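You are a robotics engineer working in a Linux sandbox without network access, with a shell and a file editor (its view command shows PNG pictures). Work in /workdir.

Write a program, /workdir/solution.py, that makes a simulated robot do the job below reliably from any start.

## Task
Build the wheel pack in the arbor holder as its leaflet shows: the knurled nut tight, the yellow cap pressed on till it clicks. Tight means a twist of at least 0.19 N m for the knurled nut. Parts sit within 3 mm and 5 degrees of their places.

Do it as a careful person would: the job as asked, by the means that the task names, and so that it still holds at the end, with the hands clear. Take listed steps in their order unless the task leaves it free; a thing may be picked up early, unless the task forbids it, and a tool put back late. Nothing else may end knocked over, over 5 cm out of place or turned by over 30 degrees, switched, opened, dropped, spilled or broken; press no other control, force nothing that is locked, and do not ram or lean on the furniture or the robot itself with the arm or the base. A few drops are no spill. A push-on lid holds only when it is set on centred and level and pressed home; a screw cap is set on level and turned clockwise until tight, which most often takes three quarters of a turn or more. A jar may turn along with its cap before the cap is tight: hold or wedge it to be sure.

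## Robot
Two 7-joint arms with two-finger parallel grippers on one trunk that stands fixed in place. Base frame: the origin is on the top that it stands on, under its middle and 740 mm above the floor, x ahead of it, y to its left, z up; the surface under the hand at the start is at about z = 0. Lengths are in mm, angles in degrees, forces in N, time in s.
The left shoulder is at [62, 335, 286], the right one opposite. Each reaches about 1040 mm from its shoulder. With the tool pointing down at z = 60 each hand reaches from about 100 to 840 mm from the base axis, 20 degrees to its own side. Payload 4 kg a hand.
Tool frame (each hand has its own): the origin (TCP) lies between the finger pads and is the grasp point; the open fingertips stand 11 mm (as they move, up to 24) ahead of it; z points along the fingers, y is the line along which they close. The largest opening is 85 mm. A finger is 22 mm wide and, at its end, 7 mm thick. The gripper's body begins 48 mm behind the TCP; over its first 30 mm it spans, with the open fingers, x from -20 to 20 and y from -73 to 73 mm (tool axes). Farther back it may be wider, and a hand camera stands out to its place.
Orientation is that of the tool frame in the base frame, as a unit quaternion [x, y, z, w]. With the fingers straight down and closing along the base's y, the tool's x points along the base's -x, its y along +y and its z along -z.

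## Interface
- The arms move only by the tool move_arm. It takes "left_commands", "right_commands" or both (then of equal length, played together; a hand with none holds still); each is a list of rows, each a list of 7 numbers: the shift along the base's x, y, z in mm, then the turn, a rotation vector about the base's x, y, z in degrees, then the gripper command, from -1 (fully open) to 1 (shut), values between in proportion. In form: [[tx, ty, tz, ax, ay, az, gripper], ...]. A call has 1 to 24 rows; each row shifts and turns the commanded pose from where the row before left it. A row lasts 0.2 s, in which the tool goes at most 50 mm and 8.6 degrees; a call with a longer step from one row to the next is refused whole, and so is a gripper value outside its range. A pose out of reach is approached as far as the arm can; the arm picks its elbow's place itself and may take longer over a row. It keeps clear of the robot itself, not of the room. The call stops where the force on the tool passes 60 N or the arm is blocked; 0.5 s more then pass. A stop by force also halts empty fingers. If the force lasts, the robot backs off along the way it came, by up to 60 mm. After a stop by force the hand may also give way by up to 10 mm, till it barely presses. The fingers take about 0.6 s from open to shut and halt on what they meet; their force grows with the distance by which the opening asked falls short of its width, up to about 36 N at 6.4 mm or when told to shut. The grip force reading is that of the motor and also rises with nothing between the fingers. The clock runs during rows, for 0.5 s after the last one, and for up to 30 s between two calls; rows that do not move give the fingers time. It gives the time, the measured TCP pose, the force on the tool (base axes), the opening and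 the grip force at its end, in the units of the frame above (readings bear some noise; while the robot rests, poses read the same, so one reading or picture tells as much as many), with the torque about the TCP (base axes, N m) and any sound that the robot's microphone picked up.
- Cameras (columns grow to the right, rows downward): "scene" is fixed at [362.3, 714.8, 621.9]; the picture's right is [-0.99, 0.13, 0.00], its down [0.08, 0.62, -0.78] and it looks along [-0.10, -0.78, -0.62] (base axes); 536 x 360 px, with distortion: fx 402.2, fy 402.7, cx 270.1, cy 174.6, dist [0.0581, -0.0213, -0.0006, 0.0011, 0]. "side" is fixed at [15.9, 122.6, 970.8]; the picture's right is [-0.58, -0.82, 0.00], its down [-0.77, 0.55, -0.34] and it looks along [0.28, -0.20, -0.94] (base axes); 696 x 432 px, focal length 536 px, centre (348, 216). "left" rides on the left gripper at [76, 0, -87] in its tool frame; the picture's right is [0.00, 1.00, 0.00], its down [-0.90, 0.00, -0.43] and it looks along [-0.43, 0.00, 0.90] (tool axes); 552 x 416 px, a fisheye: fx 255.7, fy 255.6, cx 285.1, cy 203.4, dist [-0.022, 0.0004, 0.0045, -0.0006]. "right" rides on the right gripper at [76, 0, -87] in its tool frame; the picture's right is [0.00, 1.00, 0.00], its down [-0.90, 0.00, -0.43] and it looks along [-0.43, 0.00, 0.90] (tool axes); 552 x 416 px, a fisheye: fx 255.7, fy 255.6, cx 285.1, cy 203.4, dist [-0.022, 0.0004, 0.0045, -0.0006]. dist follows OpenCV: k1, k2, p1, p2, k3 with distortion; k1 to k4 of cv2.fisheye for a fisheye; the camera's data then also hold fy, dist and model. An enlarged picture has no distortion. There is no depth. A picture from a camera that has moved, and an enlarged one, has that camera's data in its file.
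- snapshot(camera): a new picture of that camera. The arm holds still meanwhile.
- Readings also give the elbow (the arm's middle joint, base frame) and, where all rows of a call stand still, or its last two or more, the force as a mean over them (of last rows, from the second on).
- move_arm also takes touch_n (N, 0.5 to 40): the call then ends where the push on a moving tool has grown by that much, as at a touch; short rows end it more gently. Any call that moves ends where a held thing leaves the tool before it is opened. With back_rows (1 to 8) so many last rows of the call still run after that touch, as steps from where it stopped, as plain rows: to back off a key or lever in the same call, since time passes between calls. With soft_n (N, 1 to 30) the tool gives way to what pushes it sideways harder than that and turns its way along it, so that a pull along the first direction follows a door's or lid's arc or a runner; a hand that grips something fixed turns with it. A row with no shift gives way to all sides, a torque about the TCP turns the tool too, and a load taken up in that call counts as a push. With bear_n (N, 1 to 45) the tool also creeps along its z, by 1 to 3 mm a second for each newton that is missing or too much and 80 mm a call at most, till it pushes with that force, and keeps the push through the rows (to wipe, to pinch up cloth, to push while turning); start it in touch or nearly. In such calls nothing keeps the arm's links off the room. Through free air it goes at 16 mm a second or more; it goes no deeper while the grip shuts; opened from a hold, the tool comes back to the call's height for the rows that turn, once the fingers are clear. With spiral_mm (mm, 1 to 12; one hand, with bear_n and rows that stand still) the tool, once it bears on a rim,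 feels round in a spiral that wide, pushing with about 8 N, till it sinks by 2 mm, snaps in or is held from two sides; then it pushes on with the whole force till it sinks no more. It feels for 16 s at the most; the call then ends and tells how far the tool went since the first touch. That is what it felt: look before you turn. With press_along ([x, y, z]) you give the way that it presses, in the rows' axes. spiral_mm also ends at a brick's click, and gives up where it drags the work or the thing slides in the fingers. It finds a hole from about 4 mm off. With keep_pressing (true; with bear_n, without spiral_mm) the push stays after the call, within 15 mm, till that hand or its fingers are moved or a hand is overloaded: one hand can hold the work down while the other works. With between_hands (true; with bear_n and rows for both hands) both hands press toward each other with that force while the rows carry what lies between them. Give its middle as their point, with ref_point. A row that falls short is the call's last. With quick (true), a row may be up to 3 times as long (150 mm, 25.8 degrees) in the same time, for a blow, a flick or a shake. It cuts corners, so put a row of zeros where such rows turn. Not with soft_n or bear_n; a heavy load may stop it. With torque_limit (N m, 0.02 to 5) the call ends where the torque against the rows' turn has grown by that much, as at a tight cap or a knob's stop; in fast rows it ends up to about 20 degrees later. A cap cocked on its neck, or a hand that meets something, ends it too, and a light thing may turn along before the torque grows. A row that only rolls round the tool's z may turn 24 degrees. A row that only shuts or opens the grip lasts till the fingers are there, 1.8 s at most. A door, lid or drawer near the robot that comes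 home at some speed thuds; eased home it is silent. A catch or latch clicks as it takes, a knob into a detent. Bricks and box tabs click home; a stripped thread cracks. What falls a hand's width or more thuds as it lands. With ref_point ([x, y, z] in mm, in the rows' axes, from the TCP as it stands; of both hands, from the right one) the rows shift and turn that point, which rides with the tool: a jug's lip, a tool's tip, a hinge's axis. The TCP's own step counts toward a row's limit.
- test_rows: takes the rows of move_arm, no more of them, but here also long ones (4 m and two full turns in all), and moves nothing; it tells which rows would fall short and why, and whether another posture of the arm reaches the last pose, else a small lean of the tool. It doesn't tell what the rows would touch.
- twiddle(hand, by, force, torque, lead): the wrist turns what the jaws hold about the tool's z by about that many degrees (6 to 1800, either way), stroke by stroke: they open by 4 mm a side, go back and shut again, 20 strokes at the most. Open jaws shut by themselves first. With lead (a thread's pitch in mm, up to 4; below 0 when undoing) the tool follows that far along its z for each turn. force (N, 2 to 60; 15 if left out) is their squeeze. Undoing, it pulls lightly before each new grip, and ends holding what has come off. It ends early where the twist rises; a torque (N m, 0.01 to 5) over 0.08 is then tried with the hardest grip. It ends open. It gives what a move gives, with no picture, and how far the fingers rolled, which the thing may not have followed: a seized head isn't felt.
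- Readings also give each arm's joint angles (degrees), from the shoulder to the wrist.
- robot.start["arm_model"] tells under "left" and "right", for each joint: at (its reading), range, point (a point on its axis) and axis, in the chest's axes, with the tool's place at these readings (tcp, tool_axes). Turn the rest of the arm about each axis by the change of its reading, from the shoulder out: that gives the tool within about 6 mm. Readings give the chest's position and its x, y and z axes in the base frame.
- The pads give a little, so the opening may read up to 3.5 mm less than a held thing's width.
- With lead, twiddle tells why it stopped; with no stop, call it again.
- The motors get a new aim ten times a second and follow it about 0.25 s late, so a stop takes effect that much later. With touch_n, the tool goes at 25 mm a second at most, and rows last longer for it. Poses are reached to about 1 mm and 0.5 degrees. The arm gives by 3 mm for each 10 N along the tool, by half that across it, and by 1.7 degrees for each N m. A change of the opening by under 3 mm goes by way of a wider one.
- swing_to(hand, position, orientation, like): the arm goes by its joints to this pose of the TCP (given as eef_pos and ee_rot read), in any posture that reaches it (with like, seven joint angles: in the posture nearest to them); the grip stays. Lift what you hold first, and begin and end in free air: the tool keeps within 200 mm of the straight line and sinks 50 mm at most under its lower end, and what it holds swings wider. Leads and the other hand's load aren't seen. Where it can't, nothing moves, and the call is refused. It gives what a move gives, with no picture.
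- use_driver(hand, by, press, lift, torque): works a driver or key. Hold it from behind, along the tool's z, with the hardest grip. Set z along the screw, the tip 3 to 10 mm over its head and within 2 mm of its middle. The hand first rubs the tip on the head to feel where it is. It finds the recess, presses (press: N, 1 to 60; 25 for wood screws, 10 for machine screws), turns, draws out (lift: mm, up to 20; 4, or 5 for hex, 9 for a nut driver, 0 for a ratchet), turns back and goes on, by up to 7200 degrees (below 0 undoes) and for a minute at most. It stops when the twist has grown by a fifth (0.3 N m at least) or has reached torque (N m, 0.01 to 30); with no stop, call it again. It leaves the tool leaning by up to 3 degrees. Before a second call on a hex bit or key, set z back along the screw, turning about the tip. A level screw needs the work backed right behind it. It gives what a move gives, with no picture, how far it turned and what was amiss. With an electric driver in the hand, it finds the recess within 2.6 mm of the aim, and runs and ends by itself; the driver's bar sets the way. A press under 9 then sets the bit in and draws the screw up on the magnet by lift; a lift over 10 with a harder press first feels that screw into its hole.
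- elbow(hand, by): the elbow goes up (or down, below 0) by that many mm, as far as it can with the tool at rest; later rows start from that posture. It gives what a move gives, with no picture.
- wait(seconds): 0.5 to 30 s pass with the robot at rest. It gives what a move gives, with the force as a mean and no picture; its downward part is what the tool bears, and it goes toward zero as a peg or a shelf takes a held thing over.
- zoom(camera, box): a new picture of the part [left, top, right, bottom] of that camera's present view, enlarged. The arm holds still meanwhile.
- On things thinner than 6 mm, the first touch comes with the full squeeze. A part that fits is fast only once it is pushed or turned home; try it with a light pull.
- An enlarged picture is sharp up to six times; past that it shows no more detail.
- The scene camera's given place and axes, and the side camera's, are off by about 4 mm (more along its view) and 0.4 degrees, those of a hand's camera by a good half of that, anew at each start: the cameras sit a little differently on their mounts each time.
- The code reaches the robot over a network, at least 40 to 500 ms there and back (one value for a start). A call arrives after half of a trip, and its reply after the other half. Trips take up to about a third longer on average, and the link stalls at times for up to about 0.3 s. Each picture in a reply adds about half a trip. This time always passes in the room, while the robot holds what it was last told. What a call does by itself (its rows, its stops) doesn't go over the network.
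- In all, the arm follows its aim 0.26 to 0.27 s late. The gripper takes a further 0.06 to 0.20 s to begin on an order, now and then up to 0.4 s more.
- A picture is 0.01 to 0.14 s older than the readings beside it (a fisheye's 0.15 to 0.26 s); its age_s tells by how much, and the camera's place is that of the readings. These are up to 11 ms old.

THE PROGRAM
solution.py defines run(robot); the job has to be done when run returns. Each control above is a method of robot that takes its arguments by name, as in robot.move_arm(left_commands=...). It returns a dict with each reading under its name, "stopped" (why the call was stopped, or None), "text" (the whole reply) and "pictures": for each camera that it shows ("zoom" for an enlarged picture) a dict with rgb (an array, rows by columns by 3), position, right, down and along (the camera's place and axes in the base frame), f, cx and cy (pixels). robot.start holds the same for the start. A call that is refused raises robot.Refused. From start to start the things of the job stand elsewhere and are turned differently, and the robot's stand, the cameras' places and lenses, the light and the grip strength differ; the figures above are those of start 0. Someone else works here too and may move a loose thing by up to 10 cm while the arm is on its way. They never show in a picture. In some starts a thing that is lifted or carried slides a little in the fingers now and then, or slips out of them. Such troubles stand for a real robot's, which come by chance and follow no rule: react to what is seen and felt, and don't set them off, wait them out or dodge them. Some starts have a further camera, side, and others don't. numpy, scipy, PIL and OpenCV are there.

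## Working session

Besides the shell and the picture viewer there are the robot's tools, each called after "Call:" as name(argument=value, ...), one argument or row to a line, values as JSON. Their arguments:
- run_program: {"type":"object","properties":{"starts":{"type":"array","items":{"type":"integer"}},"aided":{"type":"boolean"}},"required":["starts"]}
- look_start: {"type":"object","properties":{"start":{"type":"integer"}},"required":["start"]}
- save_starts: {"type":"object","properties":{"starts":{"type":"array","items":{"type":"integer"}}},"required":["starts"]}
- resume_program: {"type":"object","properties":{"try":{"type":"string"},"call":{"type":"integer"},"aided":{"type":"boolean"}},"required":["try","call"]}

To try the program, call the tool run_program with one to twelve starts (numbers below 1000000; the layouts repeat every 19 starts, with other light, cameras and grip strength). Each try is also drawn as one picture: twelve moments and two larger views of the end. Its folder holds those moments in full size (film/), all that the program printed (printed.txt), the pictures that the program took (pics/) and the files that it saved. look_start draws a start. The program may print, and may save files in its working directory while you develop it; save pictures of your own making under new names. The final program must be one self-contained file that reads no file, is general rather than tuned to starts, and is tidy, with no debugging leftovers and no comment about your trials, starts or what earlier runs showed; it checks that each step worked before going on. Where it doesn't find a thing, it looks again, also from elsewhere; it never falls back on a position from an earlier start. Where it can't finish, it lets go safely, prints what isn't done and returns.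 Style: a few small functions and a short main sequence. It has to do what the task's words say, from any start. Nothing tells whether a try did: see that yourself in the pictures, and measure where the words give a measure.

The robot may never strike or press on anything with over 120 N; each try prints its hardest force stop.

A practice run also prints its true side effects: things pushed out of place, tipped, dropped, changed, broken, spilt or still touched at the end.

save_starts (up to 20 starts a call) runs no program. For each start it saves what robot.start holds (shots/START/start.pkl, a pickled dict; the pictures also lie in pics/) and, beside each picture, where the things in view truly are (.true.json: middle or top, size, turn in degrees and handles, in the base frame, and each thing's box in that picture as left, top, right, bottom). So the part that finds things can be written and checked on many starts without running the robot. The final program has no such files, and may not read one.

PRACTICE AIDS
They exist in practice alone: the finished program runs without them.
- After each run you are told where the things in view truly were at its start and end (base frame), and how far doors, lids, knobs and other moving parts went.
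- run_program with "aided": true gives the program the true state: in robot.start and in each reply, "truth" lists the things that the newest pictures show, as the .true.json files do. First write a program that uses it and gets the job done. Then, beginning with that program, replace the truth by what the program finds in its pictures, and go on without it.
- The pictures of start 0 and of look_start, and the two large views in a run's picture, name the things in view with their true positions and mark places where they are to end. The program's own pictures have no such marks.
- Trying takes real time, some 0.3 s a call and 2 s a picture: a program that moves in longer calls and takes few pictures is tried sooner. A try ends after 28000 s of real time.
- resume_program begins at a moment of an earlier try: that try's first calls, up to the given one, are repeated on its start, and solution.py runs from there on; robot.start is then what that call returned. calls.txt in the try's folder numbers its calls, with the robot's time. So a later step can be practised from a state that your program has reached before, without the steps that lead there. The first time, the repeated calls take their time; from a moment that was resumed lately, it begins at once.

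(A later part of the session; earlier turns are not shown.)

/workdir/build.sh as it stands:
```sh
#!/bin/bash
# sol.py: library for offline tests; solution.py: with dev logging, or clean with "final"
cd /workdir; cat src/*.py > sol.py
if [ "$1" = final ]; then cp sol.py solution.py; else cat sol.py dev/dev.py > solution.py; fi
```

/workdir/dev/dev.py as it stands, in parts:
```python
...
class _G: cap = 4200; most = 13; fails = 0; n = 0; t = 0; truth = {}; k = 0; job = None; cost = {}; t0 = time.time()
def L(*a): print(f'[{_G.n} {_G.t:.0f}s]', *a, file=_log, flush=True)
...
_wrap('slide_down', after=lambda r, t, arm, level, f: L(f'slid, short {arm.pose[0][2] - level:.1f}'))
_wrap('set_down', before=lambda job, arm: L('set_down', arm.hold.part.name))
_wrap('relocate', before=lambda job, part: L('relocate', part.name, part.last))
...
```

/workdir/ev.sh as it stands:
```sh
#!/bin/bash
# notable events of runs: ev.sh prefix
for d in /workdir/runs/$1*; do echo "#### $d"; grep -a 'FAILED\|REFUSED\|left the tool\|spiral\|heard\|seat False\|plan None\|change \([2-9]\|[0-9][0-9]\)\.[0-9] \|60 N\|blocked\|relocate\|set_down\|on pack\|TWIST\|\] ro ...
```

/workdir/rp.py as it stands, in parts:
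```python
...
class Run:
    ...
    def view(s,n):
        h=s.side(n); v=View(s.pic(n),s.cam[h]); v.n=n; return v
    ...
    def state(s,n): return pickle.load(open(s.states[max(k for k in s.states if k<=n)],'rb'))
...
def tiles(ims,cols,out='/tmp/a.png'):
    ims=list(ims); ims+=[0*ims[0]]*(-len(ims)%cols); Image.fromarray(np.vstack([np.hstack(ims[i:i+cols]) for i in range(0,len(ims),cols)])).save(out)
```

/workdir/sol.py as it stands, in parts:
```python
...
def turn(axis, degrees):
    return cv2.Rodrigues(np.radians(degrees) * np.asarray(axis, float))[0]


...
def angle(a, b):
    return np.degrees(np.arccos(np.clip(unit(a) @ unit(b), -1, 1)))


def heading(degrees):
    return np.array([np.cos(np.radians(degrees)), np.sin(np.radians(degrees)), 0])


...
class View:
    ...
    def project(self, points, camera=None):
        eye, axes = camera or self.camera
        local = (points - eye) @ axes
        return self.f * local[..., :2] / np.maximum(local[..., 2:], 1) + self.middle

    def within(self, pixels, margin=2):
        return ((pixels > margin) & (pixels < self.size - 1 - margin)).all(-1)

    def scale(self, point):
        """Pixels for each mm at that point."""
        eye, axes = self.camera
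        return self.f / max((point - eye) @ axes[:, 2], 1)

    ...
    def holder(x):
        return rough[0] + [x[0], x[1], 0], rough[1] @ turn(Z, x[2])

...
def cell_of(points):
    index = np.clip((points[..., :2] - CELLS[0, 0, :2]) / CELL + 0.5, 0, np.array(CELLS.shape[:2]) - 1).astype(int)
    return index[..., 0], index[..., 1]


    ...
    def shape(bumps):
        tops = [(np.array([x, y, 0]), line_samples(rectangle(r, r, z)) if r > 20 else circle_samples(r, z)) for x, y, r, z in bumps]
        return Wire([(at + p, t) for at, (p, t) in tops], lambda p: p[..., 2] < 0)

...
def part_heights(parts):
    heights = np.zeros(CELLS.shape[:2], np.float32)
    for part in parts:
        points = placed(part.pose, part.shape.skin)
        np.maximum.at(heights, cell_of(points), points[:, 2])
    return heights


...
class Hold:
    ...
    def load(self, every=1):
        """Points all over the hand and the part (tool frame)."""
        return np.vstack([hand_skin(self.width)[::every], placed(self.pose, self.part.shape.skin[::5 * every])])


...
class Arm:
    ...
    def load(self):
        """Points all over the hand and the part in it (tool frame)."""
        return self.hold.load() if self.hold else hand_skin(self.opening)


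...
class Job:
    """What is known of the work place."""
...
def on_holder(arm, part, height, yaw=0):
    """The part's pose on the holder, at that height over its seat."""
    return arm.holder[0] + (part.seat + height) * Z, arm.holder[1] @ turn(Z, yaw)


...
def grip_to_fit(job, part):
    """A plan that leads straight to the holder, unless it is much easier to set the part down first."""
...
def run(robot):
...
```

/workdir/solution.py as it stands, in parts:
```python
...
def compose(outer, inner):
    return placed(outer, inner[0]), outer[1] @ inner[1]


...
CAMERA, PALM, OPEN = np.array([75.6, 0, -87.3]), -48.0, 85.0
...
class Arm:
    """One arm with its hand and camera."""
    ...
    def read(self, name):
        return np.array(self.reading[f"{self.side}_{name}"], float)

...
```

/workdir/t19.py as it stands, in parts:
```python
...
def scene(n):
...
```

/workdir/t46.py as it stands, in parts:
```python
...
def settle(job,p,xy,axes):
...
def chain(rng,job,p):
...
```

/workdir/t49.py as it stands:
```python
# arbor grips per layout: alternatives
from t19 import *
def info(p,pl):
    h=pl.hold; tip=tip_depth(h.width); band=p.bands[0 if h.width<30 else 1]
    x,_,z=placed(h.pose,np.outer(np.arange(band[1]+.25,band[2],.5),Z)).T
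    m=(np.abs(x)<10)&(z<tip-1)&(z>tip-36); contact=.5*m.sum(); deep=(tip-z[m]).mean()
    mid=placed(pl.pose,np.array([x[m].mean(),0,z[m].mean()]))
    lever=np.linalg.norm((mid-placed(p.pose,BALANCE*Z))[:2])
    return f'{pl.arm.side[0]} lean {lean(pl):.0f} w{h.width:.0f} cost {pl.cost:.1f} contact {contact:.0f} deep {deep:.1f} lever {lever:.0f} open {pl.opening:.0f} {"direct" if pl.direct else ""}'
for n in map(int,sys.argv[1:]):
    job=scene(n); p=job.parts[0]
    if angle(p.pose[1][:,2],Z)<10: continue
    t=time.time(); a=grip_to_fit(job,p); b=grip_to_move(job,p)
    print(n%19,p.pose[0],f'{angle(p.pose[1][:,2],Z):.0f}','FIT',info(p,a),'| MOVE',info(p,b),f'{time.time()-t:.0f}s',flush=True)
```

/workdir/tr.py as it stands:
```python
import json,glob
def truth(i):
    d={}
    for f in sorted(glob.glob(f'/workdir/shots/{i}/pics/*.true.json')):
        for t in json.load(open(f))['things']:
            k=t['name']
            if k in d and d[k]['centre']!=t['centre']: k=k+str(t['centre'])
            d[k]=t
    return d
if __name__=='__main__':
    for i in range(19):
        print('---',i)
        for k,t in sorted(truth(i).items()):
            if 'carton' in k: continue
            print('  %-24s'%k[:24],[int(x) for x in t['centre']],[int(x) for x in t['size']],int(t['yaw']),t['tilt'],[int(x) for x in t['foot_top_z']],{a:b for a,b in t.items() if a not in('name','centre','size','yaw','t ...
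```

```bash
cd /workdir && cat t46.py; cat > t51.py <<'E'
# arbor plan from live states with noise
from rp import *
import t19,sys,time
from t49 import info
def live(run,call):
    R=Run(run); st=R.state(call); s0=pickle.load(open(f"shots/{int(run.split('start')[1])%19}/start.pkl",'rb'))
    job=Job(types.SimpleNamespace(start=s0)); job.holder=st['holder']; job.heights=st['heights'].astype(np.float32); job.ground=st['ground'].astype(np.float32)
    for p,(pose,f,l,t) in zip(job.parts,st['parts']): p.pose,p.fitted,p.loose=pose,f,l
    for a in job.arms: a.holder=job.holder
    return job
if __name__=='__main__':
  rng=np.random.default_rng(0); run,call=sys.argv[1].split(':'); job=live(run,int(call)); p=job.parts[0]; p0=p.pose
  for k in range(4):
    p.pose=(p0[0]+rng.normal(size=3)*[1.5,1.5,.7]*(k>0),p0[1]); t=time.time(); a=grip_to_fit(job,p); print(run,p.pose[0],info(p,a),f'{time.time()-t:.0f}s',flush=True)
E
sed -i 's/^for n in map(int,sys.argv\[1:\]):/for n in map(int,sys.argv[1:] if __name__=="__main__" else []):/' t49.py
(python3 t51.py 020_start45:95 > /tmp/o1; python3 t51.py 024_start57:195 >> /tmp/o1) & (python3 t51.py 024_start64:95 > /tmp/o2; python3 t51.py 019_start32:97 >> /tmp/o2); wait; cat /tmp/o1 /tmp/o2
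```

```text
# offline: drop part k somewhere, see whether the planner gets it to the holder.  t46.py first last [part index]
from t19 import *
from scipy.optimize import minimize
def settle(job,p,xy,axes):
    H=np.maximum(job.heights,part_heights(q for q in job.known if q is not p)); skin=p.shape.skin[::3]
    com=(BALANCE if p.shape is ARBOR else -2.5 if p.shape is CUP else 0)*Z
    def pose(x):
        a=turn([x[0],x[1],0],1)@axes; pts=np.r_[xy[:2],0]+(skin-com)@a.T; z=(H[cell_of(pts)]-pts[:,2]).max(); return np.r_[xy[:2],z]-a@com,a,z
    x=np.zeros(2); z=pose(x)[2]
    for step in (4,2,1,.4):
        for _ in range(60):
            c=[x+step*heading(h)[:2] for h in range(0,360,30)]; zs=[pose(k)[2] for k in c]
            if min(zs)>=z-1e-3: break
            x,z=c[int(np.argmin(zs))],min(zs)
    c,a,z=pose(x); pts=placed((c,a),skin); g=H[cell_of(pts)]; touch=pts[:,2]-g<0.6
    return (c,a),g[touch].max(),g[touch].min()
def noisy(rng,pose): return pose[0]+rng.normal(0,.45,3),turn(rng.normal(0,.6,3),1)@pose[1]
def case(i,k=None):
    rng=np.random.default_rng(i); n=rng.choice([19,21,22,23]+list(range(25,38))); k=i%10 if k is None else k; job=scene(n); p=job.parts[k]
    for q in job.parts[:k]: q.pose=on_holder(job.arms[0],q,0); q.fitted=True
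    home=p.pose[0] if rng.random()<.6 else job.holder[0]
    for _ in range(200):
        xy=home+rng.normal(0,75,3); axes=Rotation.random(random_state=rng).as_matrix()
        if 20<p.shape.radius and p.shape is not ARBOR: axes=turn(rng.normal(0,20,3),1)@turn(Y,180*(rng.random()<.5))
        pose,hi,lo=settle(job,p,xy,axes)
        if hi<30 and (hi<13 or hi-lo>5) and job.heights[cell_of(xy)]<30 and part_heights(q for q in job.known if q is not p)[cell_of(xy)]==0: break
    p.pose=pose; return rng,n,job,p,hi,lo
def chain(rng,job,p):
    o=''
    for _ in range(5):
        true=p.pose; p.pose=noisy(rng,true); pl=grip_to_fit(job,p)
        if pl is None: p.pose=true; return o+'NONE'
        p.tried.append(pl)
        if pl.direct: return o+f'fit {pl.arm.side[0]}{lean(pl):.0f} c{pl.cost:.0f}'
        o+=aside(job,p,pl); p.pose=settle(job,p,placed(p.pose,(BALANCE if p.shape is ARBOR else 0)*Z),p.pose[1])[0]; o+=f'({angle(p.pose[1][:,2],Z):.0f}) '
    return o+'LOOP'
if __name__=='__main__':
  for i in eval(sys.argv[1]):
    rng,n,job,p,hi,lo=case(i,int(sys.argv[2]) if len(sys.argv)>2 else None); t=time.time()
    o=f'{i:3d} L{n%19:<2d} {p.name:13s} at {p.pose[0].round()} off {(p.pose[0]-job.holder[0])[:2].round()} tilt {angle(p.pose[1][:,2],Z):.0f} on {lo:.0f}/{hi:.0f}: '
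    print(o+chain(rng,job,p),f'{time.time()-t:.0f}s',flush=True)
020_start45 [509.  345.9  24.3] r lean 140 w48 cost 12.9 contact 12 deep 13.6 lever 23 open 60  13s
020_start45 [509.2 345.1  24.6] r lean 140 w48 cost 12.9 contact 12 deep 13.6 lever 23 open 60  13s
020_start45 [511.  347.3  23.8] l lean 80 w20 cost 11.6 contact 20 deep 9.0 lever 3 open 32  12s
020_start45 [507.1 344.9  24.4] r lean 140 w48 cost 12.9 contact 12 deep 13.6 lever 23 open 60  13s
024_start57 [287.6 158.8  24. ] r lean 90 w20 cost 7.7 contact 20 deep 6.0 lever 3 open 32  9s
024_start57 [287.7 158.   24.3] r lean 80 w20 cost 7.3 contact 20 deep 3.0 lever 3 open 32  9s
024_start57 [289.5 160.2  23.6] r lean 80 w20 cost 8.3 contact 20 deep 3.0 lever 3 open 32  9s
024_start57 [285.7 157.9  24.1] r lean 100 w20 cost 7.9 contact 20 deep 6.0 lever 3 open 32  9s
024_start64 [507.  345.1  25.7] r lean 140 w48 cost 12.9 contact 12 deep 11.3 lever 23 open 60  13s
024_start64 [507.1 344.3  26. ] r lean 140 w48 cost 12.3 contact 12 deep 15.9 lever 23 open 60  13s
024_start64 [508.9 346.5  25.2] r lean 140 w48 cost 12.7 contact 12 deep 13.6 lever 23 open 60  13s
024_start64 [505.1 344.1  25.7] r lean 140 w48 cost 12.9 contact 12 deep 11.3 lever 23 open 60  13s
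019_start32 [488.2 258.   24.1] r lean 110 w48 cost 10.8 contact 12 deep 10.0 lever 23 open 60  13s
019_start32 [488.3 257.2  24.4] r lean 110 w48 cost 10.8 contact 12 deep 10.0 lever 23 open 60  12s
019_start32 [490.1 259.4  23.6] r lean 125 w48 cost 10.9 contact 12 deep 12.4 lever 23 open 60  12s
019_start32 [486.3 257.   24.1] r lean 110 w48 cost 10.7 contact 10 deep 10.8 lever 22 open 60  12s
```

```bash
cd /workdir && ls runs/024_start63 | grep -v "fit_\|state_"; cat runs/024_start63/printed.txt | tail -30 | cut -c1-300; ./ev.sh 024_start63 | cut -c1-200 | sed -n '1,60p'
```

```text
calls.txt
film
film.png
lens.pkl
log.txt
map_1052.jpg
map_1146.jpg
map_1232.jpg
map_1325.jpg
map_1412.jpg
map_578.jpg
map_662.jpg
map_788.jpg
map_85.jpg
map_875.jpg
map_968.jpg
pics
printed.txt
solution.py
The arbor needs another grip.
The arbor is not where it was seen.
The blue spacer slipped out.
The wide wheel slipped out.
The black spacer slipped out.
The black spacer is not where it was seen.
The black spacer is not where it was seen.
The black spacer is not where it was seen.
The black spacer is not where it was seen.
The black spacer was not found.
The black spacer is not where it was seen.
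The black spacer was not found.
The black spacer is not where it was seen.
The black spacer was not found.
The black spacer is not where it was seen.
The black spacer was not found.
Not done: black spacer, narrow wheel, red spacer, cup wheel, brass bush, knurled nut, yellow cap
calls 1422 sim 2952s real 5163s mem 387
#### /workdir/runs/024_start63
[85 166s] plan None 28.4s
[95 227s] plan None 20.5s
[109 276s] set_down arbor
[110 279s] TWIST drop arbor [313.9 110.9 203.9]
[111 281s]     r move_ 5x[0. 0. 0. 0. 0. 0.]  [313.6, 108.8, 219.1] F [0.4, -0.7, -0.4] M [0.01, -0.01, -0.03] w 62.8   ['heard: thud']
[126 327s] inspect FAILED the arbor is not where it was seen 0.02 0.00
[126 327s] relocate arbor [190.4 185.8  25.4]
[223 556s] TWIST drop blue spacer [238.2  80.2 254.1]
[224 558s]     r move_ 5x[0. 0. 0. 0. 0. 0.]  [236.8, 80.1, 275.5] F [-2.4, 0.5, -0.2] M [0.03, 0.01, -0.02] w 46.0   ['heard: thud']
[229 567s] measure_hold FAILED the blue spacer slipped out
[229 567s] bring_over FAILED the blue spacer slipped out
[230 568s] relocate blue spacer [ 369.8 -115.1  243.3]
[237 587s] seat False 0.10 0.00 [-0.4  0.2 -2.2] [ 364.2 -109.5   69.3] tilt 0.0 yaw 0.2 TRUE [236.0, 79.0, 16.0] 90 89.0
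[244 603s] on pack False None 20s
[339 817s] TWIST drop wide wheel [ 289.8 -333.4   49.2]
[344 826s] measure_hold FAILED the wide wheel slipped out
[344 826s] relocate wide wheel [ 293.3 -329.5  259.6]
[447 1060s] TWIST drop black spacer [ 365.4 -109.8  188.2]
[453 1068s] measure_hold FAILED the black spacer slipped out
[453 1068s] bring_over FAILED the black spacer slipped out
[454 1070s] set_down black spacer
[466 1108s] inspect FAILED the black spacer is not where it was seen 0.15 0.00
[466 1108s] relocate black spacer [469.3 -76.8 163.2]
[578 1274s] plan None 5.0s
[587 1322s] inspect FAILED the black spacer is not where it was seen 0.34 0.32
[587 1322s] relocate black spacer [367.8 426.2   7.8]
[673 1494s] inspect FAILED the black spacer is not where it was seen 0.21 0.13
[673 1494s] relocate black spacer [ 392.6 -149.9   36.3]
[788 1666s] plan None 10.4s
[788 1666s] plan None 10.1s
[800 1727s] inspect FAILED the black spacer is not where it was seen 0.18 0.15
[800 1727s] relocate black spacer [ 553.1 -200.8   18.6]
[884 1890s] on pack False None 49s
[884 1890s] relocate FAILED the black spacer was not found
[884 1890s] relocate black spacer None
[968 2013s] plan None 11.2s
[968 2013s] plan None 10.5s
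[979 2070s] inspect FAILED the black spacer is not where it was seen 0.03 0.06
[979 2070s] relocate black spacer [459.9 256.3   9.9]
[1060 2235s] on pack False None 63s
[1060 2235s] relocate FAILED the black spacer was not found
[1060 2235s] relocate black spacer None
[1146 2359s] plan None 9.6s
[1146 2359s] plan None 5.1s
[1157 2422s] inspect FAILED the black spacer is not where it was seen 0.17 0.13
[1157 2422s] relocate black spacer [ 554.8 -261.    13.8]
[1241 2587s] on pack False None 47s
[1241 2587s] relocate FAILED the black spacer was not found
[1241 2587s] relocate black spacer None
[1334 2769s] inspect FAILED the black spacer is not where it was seen 0.16 0.09
[1335 2771s] relocate black spacer [ 542.5 -199.1   41.3]
[1421 2941s] on pack False None 73s
[1421 2941s] relocate FAILED the black spacer was not found
```

```bash
cd /workdir && python3 - <<'E'
import cv2,numpy as np
a=[cv2.imread(f'runs/024_start63/map_{n}.jpg') for n in (85,578,1412)]
cv2.imwrite('/tmp/a.png',np.vstack([x[:x.shape[0]//2] for x in a]))
from tr import truth
for k,t in truth(6).items(): print(k,t['centre'],t.get('tilt'))
E
```

```text
wheel arbor [352.0, 288.0, 23.0] 91
blue spacer [238.0, 79.0, 14.0] 27
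wide grinding wheel [290.0, -335.0, 30.0] 0
black spacer [473.0, -115.0, 12.0] 0
narrow grinding wheel [370.0, -265.0, 28.0] 0
red spacer [353.0, -181.0, 9.0] 0
cup grinding wheel [450.0, -330.0, 38.0] 0
brass bush [199.0, -3.0, 14.0] 0
knurled nut [241.0, -119.0, 8.0] 0
thread cap [296.0, -401.0, 9.0] 0
wheel carton [678.0, -65.0, 440.0] 0
wheel carton[674.0, 68.0, 440.0] [674.0, 68.0, 440.0] 0
wheel pack leaflet [629.0, -110.0, 133.0] 0
wheel carton[682.0, 200.0, 440.0] [682.0, 200.0, 440.0] 0
wheel board [370.0, -300.0, 15.0] 0
spacer board [376.0, 86.0, 13.0] 0
```

View /tmp/a.png

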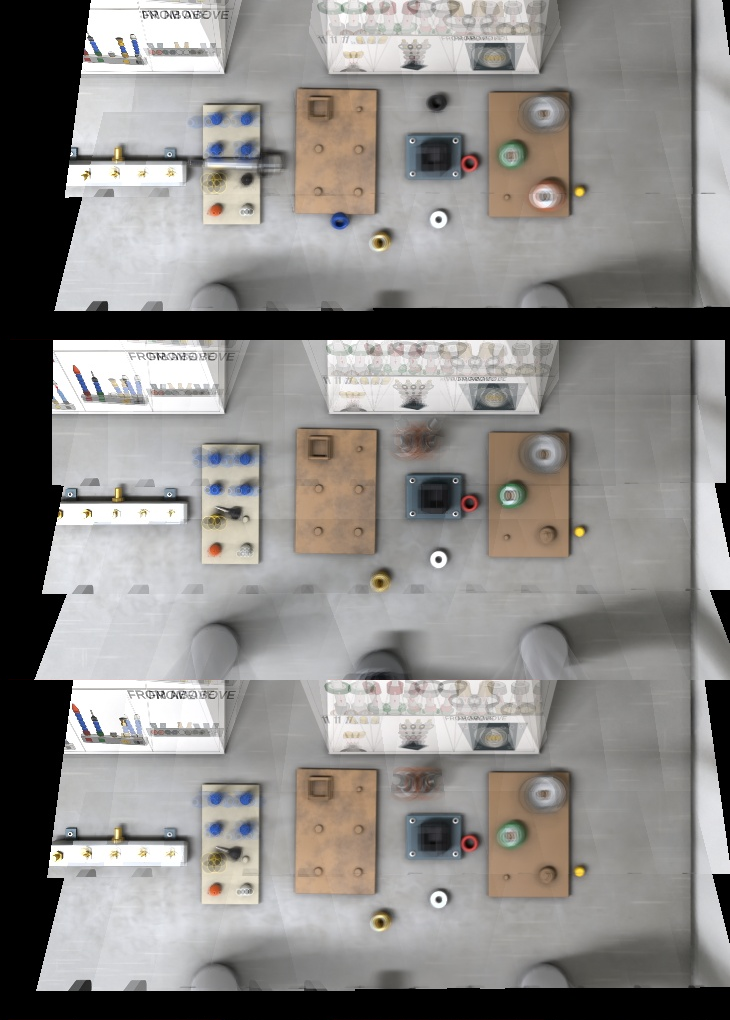

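```bash
cd /workdir && python3 - <<'E'
from rp import *
R=Run('024_start63')
for k,t in R.log:
    if 95<=k<=165 and ('swing' not in t): print(k,t[:190])
cs=[c for c in sorted(R.file) if 92<=c<=170]
print(cs)
ims=[]
P=np.array([311,262,25.])
for c in cs:
    v=R.view(c); px=v.project(P)
    if v.within(px,5):
        s=v.scale(P); h=int(70*s); x,y=px.astype(int); im=(255*(np.clip(v.rgb,0,255)/255)**0.7).astype(np.uint8)
        im=cv2.copyMakeBorder(im,h,h,h,h,0)[y:y+2*h,x:x+2*h]; im=cv2.resize(im,(280,280)); cv2.putText(im,str(c),(4,16),0,.6,(255,255,0),2); ims.append(im)
tiles(ims[:12],4)
E
```

```text
95 inspect arbor 0.52 0.52 [351.9 287.7  22.1] tilt 91.1 yaw 1.0 TRUE [352.0, 287.0, 23.0] 91 0.0
95 plan None 20.5s
95 plan arbor right cost 11.3 lean 100 tcp [-13.2   7.6  -2.7] open 60 z [  1.  15. -99.] x [ 1. 99. 15.] 14.7s
96     r move_ 3x[0. 0. 0. 0. 0. 0.]  [376.8, 147.8, 286.6] F [-0.3, 0.7, -0.3] M [0.02, 0.0, 0.01] w 59.8   
98     r move_ 7x[   0.4   -0.2 -185.2   -0.1   -0.    -0.1]  [350.4, 224.2, 77.4] F [0.4, 0.6, 0.6] M [-0.03, 0.0, 0.0] w 59.8   
99     r move_ 1x[ 0.1 -1.1  0.7 -0.1 -0.  -0.1]  [350.6, 222.4, 78.4] F [0.2, -0.1, -0.4] M [0.01, 0.02, 0.0] w 59.8   
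102     r move_ 7x[  0.7   3.3 -15.2   0.5   0.    0.1]  [352.1, 225.1, 62.8] F [0.1, -0.2, -0.8] M [0.02, 0.03, 0.03] w 59.8   
103     r move_ 6x[ -0.6   2.5 -12.4  -0.1  -0.   -0.1]  [349.8, 228.4, 50.5] F [-0.3, 0.8, 0.3] M [0.02, 0.01, 0.02] w 59.8   
104     r move_ 5x[  1.8   1.  -12.   -0.1  -0.   -0.1]  [352.6, 229.2, 38.3] F [0.1, 0.2, -0.6] M [0.01, -0.01, -0.01] w 59.8   
105     r move_ 3x[0. 0. 0. 0. 0. 0.]  [352.6, 229.3, 38.8] F [-0.8, -0.4, 0.8] M [-0.07, 0.06, -0.01] w 47.3   
105 gripped hover score 0.62 shift [0.8 0.1 0. ]
106     r move_ 6x[ 0.  0. 20.  0.  0.  0.]  [353.3, 228.5, 57.8] F [0.4, 0.1, -7.3] M [-0.15, 0.01, 0.0] w 47.3   
107     r move_ 9x[  0.    0.  131.5   0.    0.    0. ]  [353.5, 228.8, 189.2] F [-0.1, 0.1, -6.4] M [-0.16, -0.01, -0.02] w 47.3   
109 hold [-0.1  0.  15.7] axis [98.   0.  19.9] score 0.42 change 0.6 [355.  287.4 171.2] tilt 92.6 yaw 3.2 TRUE [354.0, 288.0, 173.0] 91 1.0
109 fit FAILED the arbor needs another grip
109 set_down arbor
110 TWIST drop arbor [313.9 110.9 203.9]
111     r move_ 5x[0. 0. 0. 0. 0. 0.]  [313.6, 108.8, 219.1] F [0.4, -0.7, -0.4] M [0.01, -0.01, -0.03] w 62.8   ['heard: thud']
112     r move_ 3x[0 0 0 0 0 0]  [313.6, 108.8, 219.1] F [0.7, -0.5, 0.2] M [0.02, -0.01, 0.03] w 0.1   
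114     r move_ 5x[   0.4    0.4 -136.5   -0.2    0.2    0.1]  [191.5, 185.8, 50.9] F [0.0, -0.2, 0.2] M [0.01, -0.02, -0.03] w 0.1   
115     r move_ 8x[ -0.3   0.2 -10.7   0.   -0.2   0.1]  [191.5, 186.4, 41.8] F [-0.2, 0.1, -0.5] M [-0.02, 0.0, 0.01] w 0.1   
116     r move_ 2x[-0.3 -0.4 -1.6  0.  -0.2  0.1]  [190.5, 186.8, 39.6] F [-0.4, 0.0, -0.6] M [0.01, 0.04, -0.02] w 0.1   
117     r move_ 1x[ 0.7 -0.8  0.6 -0.   0.2 -0.3]  [191.6, 185.8, 41.1] F [0.0, -0.4, 0.1] M [0.01, 0.01, 0.03] w 0.1   
118     r move_ 3x[0. 0. 0. 0. 0. 0.]  [191.7, 185.7, 40.8] F [-0.5, 0.5, -0.4] M [0.01, 0.02, -0.01] w 55.6   
119     r move_ 15x[  0.    0.  222.2   0.    0.    0. ]  [193.2, 184.4, 262.8] F [-1.0, 0.0, 0.6] M [-0.05, -0.02, -0.01] w 55.6   
119 ===== fit arbor real 794s mem 323
119 plan arbor right cost 6.3 lean 80 tcp [-9.8 11.6 28.7] open 31.8 z [ 28.  34. -90.] x [-96.   6. -28.] 2.8s
120     r move_ 3x[0. 0. 0. 0. 0. 0.]  [193.0, 184.3, 262.3] F [0.4, -0.1, -0.5] M [-0.01, 0.01, 0.03] w 85.1   
126 inspect FAILED the arbor is not where it was seen 0.02 0.00
126 pick FAILED the arbor is not where it was seen
126 fit FAILED the arbor is not where it was seen
126 ===== fit arbor real 817s mem 323
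126 relocate arbor [190.4 185.8  25.4]
156 find arbor 0.62 [295.1 166.4  28.6] tilt 96.8 yaw 4.5 TRUE [295.0, 166.0, 29.0] 97 66.0 28s
156 plan arbor left cost 5.6 lean 90 tcp [-2.7 15.2 26. ] open 31.8 z [-16. -11. -98.] x [  7.  99. -12.] 3.0s
157     l move_ 3x[0. 0. 0. 0. 0. 0.]  [429.9, 310.2, 299.9] F [0.4, -0.9, 0.0] M [0.01, 0.02, 0.01] w 85.1   
163 inspect arbor 0.64 0.64 [295.1 166.7  28.8] tilt 97.4 yaw 88.6 TRUE [295.0, 166.0, 29.0] 97 66.0
163 plan arbor right cost 3.9 lean 80 tcp [-5.2 14.3 28.7] open 31.8 z [ -4. -30. -95.] x [  6.  95. -30.] 3.1s
164     r move_ 3x[0. 0. 0. 0. 0. 0.]  [430.4, -330.0, 869.5] F [-0.7, 0.4, 0.0] M [0.04, -0.02, 0.02] w 31.4   
[95, 101, 109, 123, 126, 129, 132, 135, 138, 141, 144, 150, 153, 156, 160, 163]
```

View /tmp/a.png

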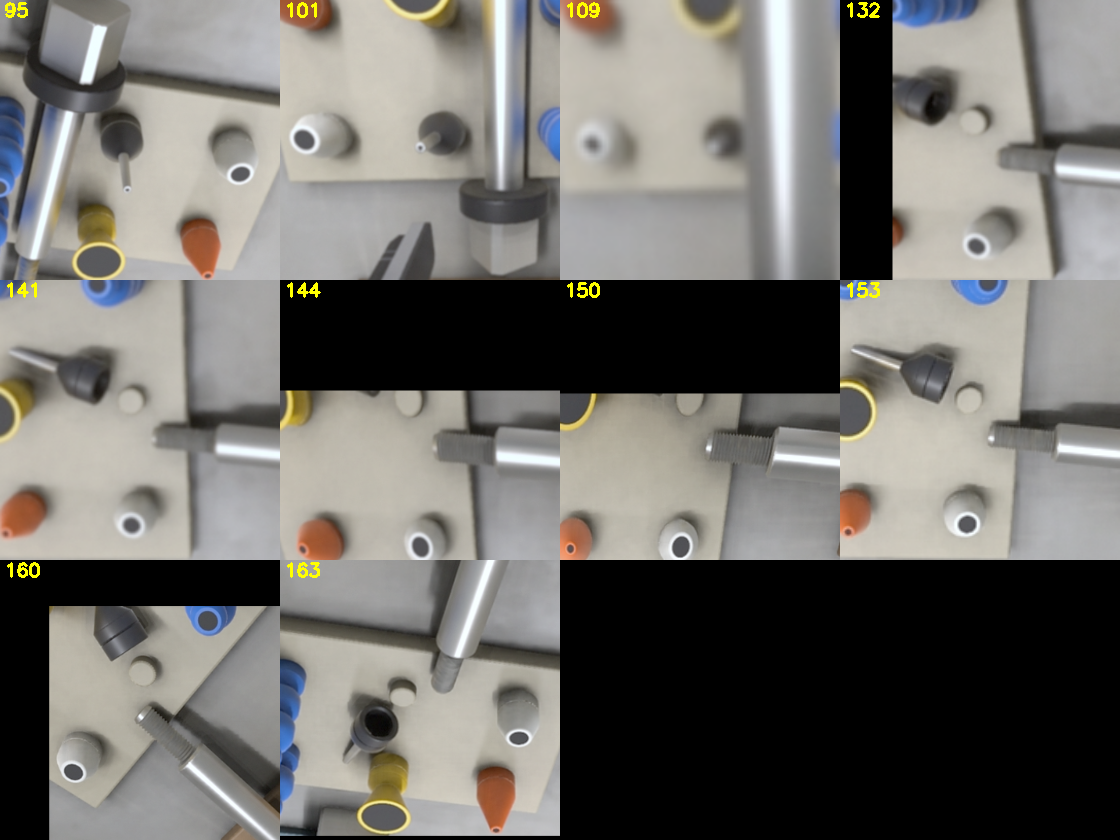

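```bash
cd /workdir; cat > t52.py <<'E'
# drops close to the holder with the stack built
from t46 import *
def near_case(i):
    rng=np.random.default_rng(1000+i); n=rng.choice([19,21,22,23]+list(range(25,38))); k=[3,4,5,6,7,8,9,5,7,9][i%10]; job=scene(n); p=job.parts[k]
    for q in job.parts[:k]: q.pose=on_holder(job.arms[0],q,0); q.fitted=True
    H=np.maximum(job.heights,part_heights(q for q in job.known if q is not p and not q.fitted))
    loose=[q for q in job.parts[k+1:] if q.pose is not None]
    for _ in range(200):
        xy=job.holder[0]+heading(rng.uniform(0,360))*rng.uniform(45,95); axes=Rotation.random(random_state=rng).as_matrix()
        if 20<p.shape.radius: axes=turn(rng.normal(0,20,3),1)@turn(Y,180*(rng.random()<.5))
        J=copy(job); J.parts=[q for q in job.parts if not q.fitted]
        pose,hi,lo=settle(J,p,xy,axes)
        if hi<20 and (hi<13 or hi-lo>5) and H[cell_of(xy)]<13 and part_heights(loose)[cell_of(xy)]==0: break
    p.pose=pose; return rng,n,job,p,hi,lo
if __name__=='__main__':
  for i in eval(sys.argv[1]):
    rng,n,job,p,hi,lo=near_case(i); t=time.time()
    o=f'{i:3d} L{n%19:<2d} {p.name:13s} off {(p.pose[0]-job.holder[0]).round()} tilt {angle(p.pose[1][:,2],Z):.0f} on {lo:.0f}/{hi:.0f}: '
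    print(o+chain(rng,job,p),f'{time.time()-t:.0f}s',flush=True)
E
(timeout 560 python3 t52.py 'range(0,70)' > /tmp/o1 & timeout 560 python3 t52.py 'range(70,140)' > /tmp/o2; wait); cat /tmp/o1 /tmp/o2 | wc -l; grep -h "NONE\|LOOP" /tmp/o1 /tmp/o2; head -20 /tmp/o1
```

```text
140
  5 L9  knurled nut   off [ 54. -25.  15.] tilt 148 on 0/12: NONE 6s
 13 L3  cup wheel     off [69. 37. 22.] tilt 168 on 0/15: NONE 4s
 16 L12 yellow cap    off [-59.  22.   9.] tilt 91 on 0/0: NONE 5s
 56 L13 yellow cap    off [-33.  67.   9.] tilt 91 on 0/0: NONE 5s
 69 L11 yellow cap    off [ 47. -25.  21.] tilt 91 on 12/12: NONE 5s
 75 L17 knurled nut   off [51. -9. 17.] tilt 42 on 0/12: NONE 10s
 79 L2  yellow cap    off [ 85. -38.   9.] tilt 91 on 0/0: NONE 5s
 89 L4  yellow cap    off [ 21. -72.   9.] tilt 91 on 0/0: NONE 5s
106 L7  yellow cap    off [ 44. -31.  21.] tilt 89 on 12/12: NONE 5s
109 L12 yellow cap    off [ 9. 46. 21.] tilt 91 on 12/12: NONE 5s
115 L0  knurled nut   off [  0. -49.  29.] tilt 90 on 12/12: NONE 6s
126 L6  yellow cap    off [  3. -75.   9.] tilt 91 on 0/0: NONE 5s
131 L8  narrow wheel  off [71.  9.  4.] tilt 180 on 0/0: NONE 5s
133 L18 cup wheel     off [86. -1. 14.] tilt 180 on 0/0: NONE 4s
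136 L10 yellow cap    off [46. 73. 23.] tilt 137 on 12/12: NONE 6s
  0 L4  black spacer  off [  2. -73.  18.] tilt 99 on 0/12: fit l-90 c8 4s
  1 L17 narrow wheel  off [54.  5. 12.] tilt 159 on 0/12: fit l15 c10 3s
  2 L12 red spacer    off [-51.  64.  18.] tilt 82 on 12/12: fit r-75 c6 4s
  3 L7  cup wheel     off [51. 63. 22.] tilt 20 on 0/15: fit l15 c1 0s
  4 L14 brass bush    off [-55. -22.  25.] tilt 71 on 12/12: fit l80 c5 3s
  5 L9  knurled nut   off [ 54. -25.  15.] tilt 148 on 0/12: NONE 6s
  6 L10 yellow cap    off [-48. -35.  20.] tilt 75 on 12/12: yel MOVE r-100 w19 c10 to 90 -> (91) fit l-90 c6 8s
  7 L0  red spacer    off [ 31. -71.  16.] tilt 90 on 0/0: fit l70 c5 3s
  8 L8  brass bush    off [58.  8. 22.] tilt 123 on 12/12: bra MOVE l-75 w32 c11 to 25 -> (0) fit r-0 c1 11s
  9 L14 yellow cap    off [-46.   1.  21.] tilt 99 on 12/12: yel MOVE l180 w18 c18 to 90 -> (90) fit l80 c5 6s
 10 L13 black spacer  off [-89. -20.  16.] tilt 90 on 0/0: fit l-75 c4 2s
 11 L6  narrow wheel  off [-51. -22.  29.] tilt 144 on 12/12: fit l56 c4 1s
 12 L14 red spacer    off [-57. -70.  16.] tilt 90 on 0/0: fit l-75 c5 3s
 13 L3  cup wheel     off [69. 37. 22.] tilt 168 on 0/15: NONE 4s
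 14 L12 brass bush    off [-77. -46.  14.] tilt 0 on 0/0: fit l30 c2 1s
 15 L11 knurled nut   off [-60. -48.  18.] tilt 99 on 0/12: fit l80 c5 1s
 16 L12 yellow cap    off [-59.  22.   9.] tilt 91 on 0/0: NONE 5s
 17 L18 red spacer    off [ 41. -84.  16.] tilt 90 on 0/0: fit l-90 c3 2s
 18 L17 brass bush    off [-85.  25.  16.] tilt 90 on 0/0: fit r70 c3 2s
 19 L7  yellow cap    off [-54.  42.  11.] tilt 18 on 0/12: fit r56 c13 8s
```

```bash
cd /workdir && cat > dev/chaos2.py <<'E'
# practice-only stress: let each part go once at a random moment and shut the fingers again
_S = int(os.getcwd().split('start')[-1]); _rng = np.random.default_rng(_S); _G.cap = 5000; _G.most = 26
_call, _dropped = Arm.call, set()
def _chaos(s, control, **kw):
    h = s.hold
    if h and h.part.name not in _dropped and control in ('move_arm', 'swing_to', 'wait') and compose(s.pose, h.pose)[0][2] > 45 and _rng.random() < 0.11:
        _dropped.add(h.part.name); L('TWIST drop', h.part.name, compose(s.pose, h.pose)[0]); s.hold = None
        _call(s, 'move_arm', **{f'{s.side}_commands': [[0] * 6 + [float(np.clip(1 - 2 * (h.width + 14) / OPEN, -1, 1))]] * 5})
        _call(s, 'move_arm', **{f'{s.side}_commands': [[0] * 6 + [1]] * 3})
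        s.hold = h; _call(s, 'wait', seconds=0.5)
    return _call(s, control, **kw)
Arm.call = _chaos
E
cp dev/chaos2.py dev/patch.py; sed -i "s/_wrap('set_down', before=/_wrap('free_hand', before=lambda job, arm: arm.slipped and L('free_hand: slipped', arm.read('grip_width'), job.room().headroom(arm.pose, hand_skin(0))))\n_wrap('set_down', before=/" dev/dev.py; ./build.sh; python3 -c "import ast;ast.parse(open('solution.py').read())"; cat ev.sh
```

```text
#!/bin/bash
# notable events of runs: ev.sh prefix
for d in /workdir/runs/$1*; do echo "#### $d"; grep -a 'FAILED\|REFUSED\|left the tool\|spiral\|heard\|seat False\|plan None\|change \([2-9]\|[0-9][0-9]\)\.[0-9] \|60 N\|blocked\|relocate\|set_down\|on pack\|TWIST\|\] route [0-9]* [1-9]' $d/log.txt | grep -av '\] \(fit\|insert\|pick\|move_aside\) FAILED' | sed 's/the commanded pose is.*\(\[.*\)$/\1/' | cut -c1-${2:-170}; done
```

Call:
run_program(
  starts=[91,93,76,89,82,83],
  aided=true,
)

```text
start 91: the program ran to its end; ended at 1728 s after 706 calls; force stops 0; side effects: none; picture: runs/025_start91/film.png
truly, at the start (base frame, mm): wheel arbor middle [415.0, 254.0, 104.0], turned 102.0 degrees; blue spacer middle [295.0, 271.0, 14.0], turned -34.0 degrees; wide grinding wheel middle [187.0, -243.0, 30.0], turned -93.0 degrees; black spacer middle [300.0, -1.0, 12.0], turned 56.0 degrees; narrow grinding wheel middle [271.0, -177.0, 28.0], turned -93.0 degrees; red spacer middle [428.0, 20.0, 9.0], turned 88.0 degrees; cup grinding wheel middle [347.0, -246.0, 38.0], turned -93.0 degrees; brass bush middle [417.0, 95.0, 19.0], turned -13.0 degrees; knurled nut middle [201.0, 95.0, 8.0], turned -150.0 degrees; thread cap middle [429.0, -22.0, 9.0], turned 23.0 degrees; wheel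 carton middle [678.0, 35.0, 440.0], turned -94.0 degrees; wheel carton middle [674.0, 168.0, 440.0], turned -86.0 degrees; wheel pack leaflet middle [629.0, -10.0, 133.0], turned -90.0 degrees; spacer board middle [383.0, 190.0, 13.0], turned -83.0 degrees; wheel carton middle [682.0, 300.0, 440.0], turned -90.0 degrees; long hose middle [440.0, 365.0, 51.0], turned -90.0 degrees
truly, at the end (base frame, mm): wheel arbor middle [365.0, -10.0, 114.0], turned 88.0 degrees; blue spacer middle [365.0, -10.0, 72.0], turned -89.0 degrees; wide grinding wheel middle [365.0, -10.0, 85.0], turned -60.0 degrees; black spacer middle [365.0, -10.0, 103.0], turned 103.0 degrees; narrow grinding wheel middle [365.0, -10.0, 119.0], turned -95.0 degrees; red spacer middle [365.0, -10.0, 132.0], turned 140.0 degrees; cup grinding wheel middle [365.0, -10.0, 155.0], turned -133.0 degrees; brass bush middle [365.0, -10.0, 161.0], turned -43.0 degrees; knurled nut middle [365.0, -10.0, 184.0], turned 165.0 degrees; thread cap middle [365.0, -10.0, 204.0], turned 33.0 degrees
The blue spacer slipped.
The wide wheel slipped.
The narrow wheel slipped.
The red spacer slipped.
The brass bush slipped.
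The wheel pack is built.
calls 706 sim 1728s real 2375s mem 328

start 93: the program ran to its end; ended at 1569 s after 714 calls; force stops 0; side effects: none; picture: runs/025_start93/film.png
truly, at the start (base frame, mm): wheel arbor middle [469.0, 102.0, 92.0], turned 128.0 degrees; blue spacer middle [274.0, 255.0, 20.0], turned -80.0 degrees; wide grinding wheel middle [292.0, -187.0, 30.0], turned -83.0 degrees; black spacer middle [362.0, 139.0, 24.0], turned -33.0 degrees; narrow grinding wheel middle [364.0, -108.0, 28.0], turned -83.0 degrees; red spacer middle [264.0, 383.0, 9.0], turned 4.0 degrees; cup grinding wheel middle [451.0, -164.0, 38.0], turned -83.0 degrees; brass bush middle [345.0, 328.0, 26.0], turned 179.0 degrees; knurled nut middle [240.0, 26.0, 8.0], turned -101.0 degrees; thread cap middle [199.0, -151.0, 9.0], turned -157.0 degrees; wheel pack leaflet middle [629.0, 90.0, 133.0], turned -90.0 degrees; wheel carton middle [678.0, 135.0, 440.0], turned -94.0 degrees; spacer board middle [382.0, 273.0, 13.0], turned -91.0 degrees; wheel board middle [368.0, -143.0, 15.0], turned -83.0 degrees; wheel carton middle [674.0, 268.0, 440.0], turned -86.0 degrees; long hose middle [440.0, 465.0, 51.0], turned -90.0 degrees
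truly, at the end (base frame, mm): wheel arbor middle [365.0, 90.0, 114.0], turned 88.0 degrees; blue spacer middle [365.0, 90.0, 72.0], turned -107.0 degrees; wide grinding wheel middle [365.0, 90.0, 85.0], turned -73.0 degrees; black spacer middle [365.0, 90.0, 103.0], turned -93.0 degrees; narrow grinding wheel middle [365.0, 90.0, 119.0], turned -88.0 degrees; red spacer middle [365.0, 90.0, 132.0], turned 72.0 degrees; cup grinding wheel middle [365.0, 90.0, 155.0], turned -87.0 degrees; brass bush middle [365.0, 90.0, 161.0], turned 163.0 degrees; knurled nut middle [365.0, 90.0, 184.0], turned -95.0 degrees; thread cap middle [365.0, 90.0, 204.0], turned -160.0 degrees
The arbor slipped.
The blue spacer slipped.
The wide wheel slipped.
The narrow wheel slipped.
The red spacer slipped.
The cup wheel slipped.
The brass bush slipped.
The knurled nut slipped.
The yellow cap slipped.
The wheel pack is built.
calls 714 sim 1569s real 2157s mem 328

start 76: the program ran to its end; ended at 2188 s after 900 calls; force stops 0; side effects: none; picture: runs/025_start76/film.png
truly, at the start (base frame, mm): wheel arbor middle [287.0, 215.0, 23.0], turned 0.0 degrees; blue spacer middle [214.0, 163.0, 15.0], turned -7.0 degrees; wide grinding wheel middle [204.0, -175.0, 30.0], turned -93.0 degrees; black spacer middle [166.0, 47.0, 12.0], turned 24.0 degrees; narrow grinding wheel middle [287.0, -109.0, 28.0], turned -93.0 degrees; red spacer middle [244.0, 339.0, 16.0], turned -75.0 degrees; cup grinding wheel middle [364.0, -177.0, 38.0], turned -93.0 degrees; brass bush middle [148.0, 200.0, 14.0], turned 144.0 degrees; knurled nut middle [417.0, 78.0, 8.0], turned -128.0 degrees; thread cap middle [225.0, -254.0, 9.0], turned -115.0 degrees; wheel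 carton middle [624.0, 218.0, 440.0], turned -86.0 degrees; wheel carton middle [628.0, 85.0, 440.0], turned -94.0 degrees; wheel carton middle [632.0, 350.0, 440.0], turned -90.0 degrees; wheel pack leaflet middle [579.0, 40.0, 133.0], turned -90.0 degrees; spacer board middle [336.0, 245.0, 13.0], turned -92.0 degrees; long hose middle [390.0, 415.0, 51.0], turned -90.0 degrees
truly, at the end (base frame, mm): wheel arbor middle [315.0, 40.0, 114.0], turned 88.0 degrees; blue spacer middle [315.0, 40.0, 72.0], turned 2.0 degrees; wide grinding wheel middle [315.0, 40.0, 85.0], turned -76.0 degrees; black spacer middle [315.0, 40.0, 103.0], turned -7.0 degrees; narrow grinding wheel middle [315.0, 40.0, 119.0], turned -108.0 degrees; red spacer middle [315.0, 40.0, 132.0], turned -76.0 degrees; cup grinding wheel middle [315.0, 40.0, 155.0], turned -38.0 degrees; brass bush middle [315.0, 40.0, 161.0], turned 104.0 degrees; knurled nut middle [315.0, 40.0, 184.0], turned -149.0 degrees; thread cap middle [315.0, 40.0, 204.0], turned -105.0 degrees
The arbor needs another grip.
The arbor slipped.
The blue spacer slipped.
The wide wheel slipped.
The black spacer slipped.
The black spacer slipped.
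The red spacer slipped.
The brass bush has moved.
The brass bush is not where it was seen.
The knurled nut slipped.
The yellow cap slipped.
The wheel pack is built.
calls 900 sim 2188s real 2936s mem 331

start 89: the program ran to its end; ended at 1970 s after 830 calls; force stops 0; side effects: wp black was dropped, not set down; wp nut was dropped, not set down; wp arbor was dropped, not set down; picture: runs/025_start89/film.png
truly, at the start (base frame, mm): wheel arbor middle [544.0, 250.0, 17.0], turned 94.0 degrees; blue spacer middle [202.0, 5.0, 8.0], turned -170.0 degrees; wide grinding wheel middle [240.0, -252.0, 30.0], turned -100.0 degrees; black spacer middle [228.0, -78.0, 12.0], turned 48.0 degrees; narrow grinding wheel middle [332.0, -198.0, 28.0], turned -100.0 degrees; red spacer middle [176.0, 256.0, 21.0], turned -63.0 degrees; cup grinding wheel middle [399.0, -276.0, 38.0], turned -100.0 degrees; brass bush middle [305.0, 63.0, 19.0], turned -103.0 degrees; knurled nut middle [401.0, 55.0, 8.0], turned 12.0 degrees; thread cap middle [169.0, -111.0, 11.0], turned 93.0 degrees; wheel carton middle [628.0, 35.0, 440.0], turned -94.0 degrees; wheel carton middle [624.0, 168.0, 440.0], turned -86.0 degrees; wheel carton middle [632.0, 300.0, 440.0], turned -90.0 degrees; wheel pack leaflet middle [581.0, -21.0, 133.0], turned -90.0 degrees; wheel board middle [325.0, -232.0, 15.0], turned -100.0 degrees; wheel carton middle [628.0, 433.0, 440.0], turned -92.0 degrees
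truly, at the end (base frame, mm): wheel arbor middle [315.0, -10.0, 114.0], turned 178.0 degrees; blue spacer middle [315.0, -10.0, 72.0], turned 177.0 degrees; wide grinding wheel middle [315.0, -10.0, 85.0], turned -94.0 degrees; black spacer middle [315.0, -10.0, 103.0], turned 83.0 degrees; narrow grinding wheel middle [315.0, -10.0, 119.0], turned -76.0 degrees; red spacer middle [315.0, -10.0, 132.0], turned -51.0 degrees; cup grinding wheel middle [315.0, -10.0, 155.0], turned -64.0 degrees; brass bush middle [315.0, -10.0, 161.0], turned -155.0 degrees; knurled nut middle [315.0, -10.0, 184.0], turned 16.0 degrees; thread cap middle [315.0, -10.0, 204.0], turned 72.0 degrees
The arbor needs another grip.
The arbor slipped.
The arbor needs another grip.
The wide wheel slipped.
The black spacer slipped.
The cup wheel slipped.
The brass bush slipped.
The knurled nut slipped.
The yellow cap needs another grip.
The yellow cap slipped.
The yellow cap needs another grip.
The wheel pack is built.
calls 830 sim 1970s real 2744s mem 328

start 82: the program ran to its end; ended at 1942 s after 848 calls; force stops 0; side effects: none; picture: runs/025_start82/film.png
truly, at the start (base frame, mm): wheel arbor middle [352.0, 287.0, 23.0], turned 0.0 degrees; blue spacer middle [238.0, 79.0, 14.0], turned 134.0 degrees; wide grinding wheel middle [290.0, -335.0, 30.0], turned -90.0 degrees; black spacer middle [473.0, -115.0, 12.0], turned -9.0 degrees; narrow grinding wheel middle [370.0, -265.0, 28.0], turned -90.0 degrees; red spacer middle [353.0, -181.0, 9.0], turned -126.0 degrees; cup grinding wheel middle [450.0, -330.0, 38.0], turned -90.0 degrees; brass bush middle [199.0, -3.0, 14.0], turned 140.0 degrees; knurled nut middle [241.0, -119.0, 8.0],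 turned -63.0 degrees; thread cap middle [296.0, -401.0, 9.0], turned 124.0 degrees; wheel carton middle [678.0, -65.0, 440.0], turned -94.0 degrees; wheel carton middle [674.0, 67.0, 440.0], turned -86.0 degrees; wheel pack leaflet middle [629.0, -110.0, 133.0], turned -90.0 degrees; wheel carton middle [682.0, 200.0, 440.0], turned -90.0 degrees; wheel board middle [370.0, -300.0, 15.0], turned -90.0 degrees; spacer board middle [376.0, 86.0, 13.0], turned -91.0 degrees
truly, at the end (base frame, mm): wheel arbor middle [365.0, -110.0, 114.0], turned 178.0 degrees; blue spacer middle [365.0, -110.0, 72.0], turned 60.0 degrees; wide grinding wheel middle [365.0, -110.0, 85.0], turned -92.0 degrees; black spacer middle [365.0, -110.0, 103.0], turned -32.0 degrees; narrow grinding wheel middle [365.0, -110.0, 119.0], turned -68.0 degrees; red spacer middle [365.0, -110.0, 132.0], turned -85.0 degrees; cup grinding wheel middle [365.0, -110.0, 155.0], turned -85.0 degrees; brass bush middle [365.0, -110.0, 161.0], turned 101.0 degrees; knurled nut middle [365.0, -110.0, 184.0], turned -30.0 degrees; thread cap middle [365.0, -110.0, 204.0], turned 121.0 degrees
The arbor needs another grip.
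The arbor is not where it was seen.
The blue spacer slipped.
The black spacer slipped.
The narrow wheel slipped.
The red spacer slipped.
The cup wheel slipped.
The knurled nut slipped.
The wheel pack is built.
calls 848 sim 1942s real 2709s mem 322

start 83: the program ran to its end; ended at 1903 s after 812 calls; force stops 0; side effects: none; picture: runs/025_start83/film.png
truly, at the start (base frame, mm): wheel arbor middle [510.0, 401.0, 17.0], turned -178.0 degrees; blue spacer middle [281.0, 91.0, 8.0], turned 14.0 degrees; wide grinding wheel middle [189.0, -194.0, 30.0], turned -107.0 degrees; black spacer middle [228.0, 285.0, 12.0], turned 166.0 degrees; narrow grinding wheel middle [286.0, -151.0, 28.0], turned -107.0 degrees; red spacer middle [364.0, 177.0, 21.0], turned 102.0 degrees; cup grinding wheel middle [344.0, -236.0, 38.0], turned -107.0 degrees; brass bush middle [479.0, 74.0, 14.0], turned -7.0 degrees; knurled nut middle [338.0, 70.0, 8.0], turned 177.0 degrees; thread cap middle [216.0, -38.0, 9.0], turned 95.0 degrees; wheel carton middle [678.0, 35.0, 440.0], turned -94.0 degrees; wheel carton middle [674.0, 168.0, 440.0], turned -86.0 degrees; spacer board middle [386.0, 189.0, 13.0], turned -91.0 degrees; wheel board middle [276.0, -184.0, 15.0], turned -107.0 degrees; wheel pack leaflet middle [630.0, -26.0, 133.0], turned -90.0 degrees; long hose middle [440.0, 365.0, 51.0], turned -90.0 degrees
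truly, at the end (base frame, mm): wheel arbor middle [365.0, -10.0, 114.0], turned -2.0 degrees; blue spacer middle [365.0, -10.0, 72.0], turned -30.0 degrees; wide grinding wheel middle [365.0, -10.0, 85.0], turned -73.0 degrees; black spacer middle [365.0, -10.0, 103.0], turned 164.0 degrees; narrow grinding wheel middle [365.0, -10.0, 119.0], turned -43.0 degrees; red spacer middle [365.0, -10.0, 132.0], turned 57.0 degrees; cup grinding wheel middle [365.0, -10.0, 155.0], turned -40.0 degrees; brass bush middle [365.0, -10.0, 161.0], turned -14.0 degrees; knurled nut middle [365.0, -10.0, 184.0], turned 144.0 degrees; thread cap middle [365.0, -10.0, 204.0], turned 127.0 degrees
The arbor needs another grip.
The arbor slipped.
The arbor needs another grip.
The arbor is not where it was seen.
The wide wheel slipped.
The black spacer slipped.
The narrow wheel slipped.
The red spacer slipped.
The wheel pack is built.
calls 812 sim 1903s real 2703s mem 330
```

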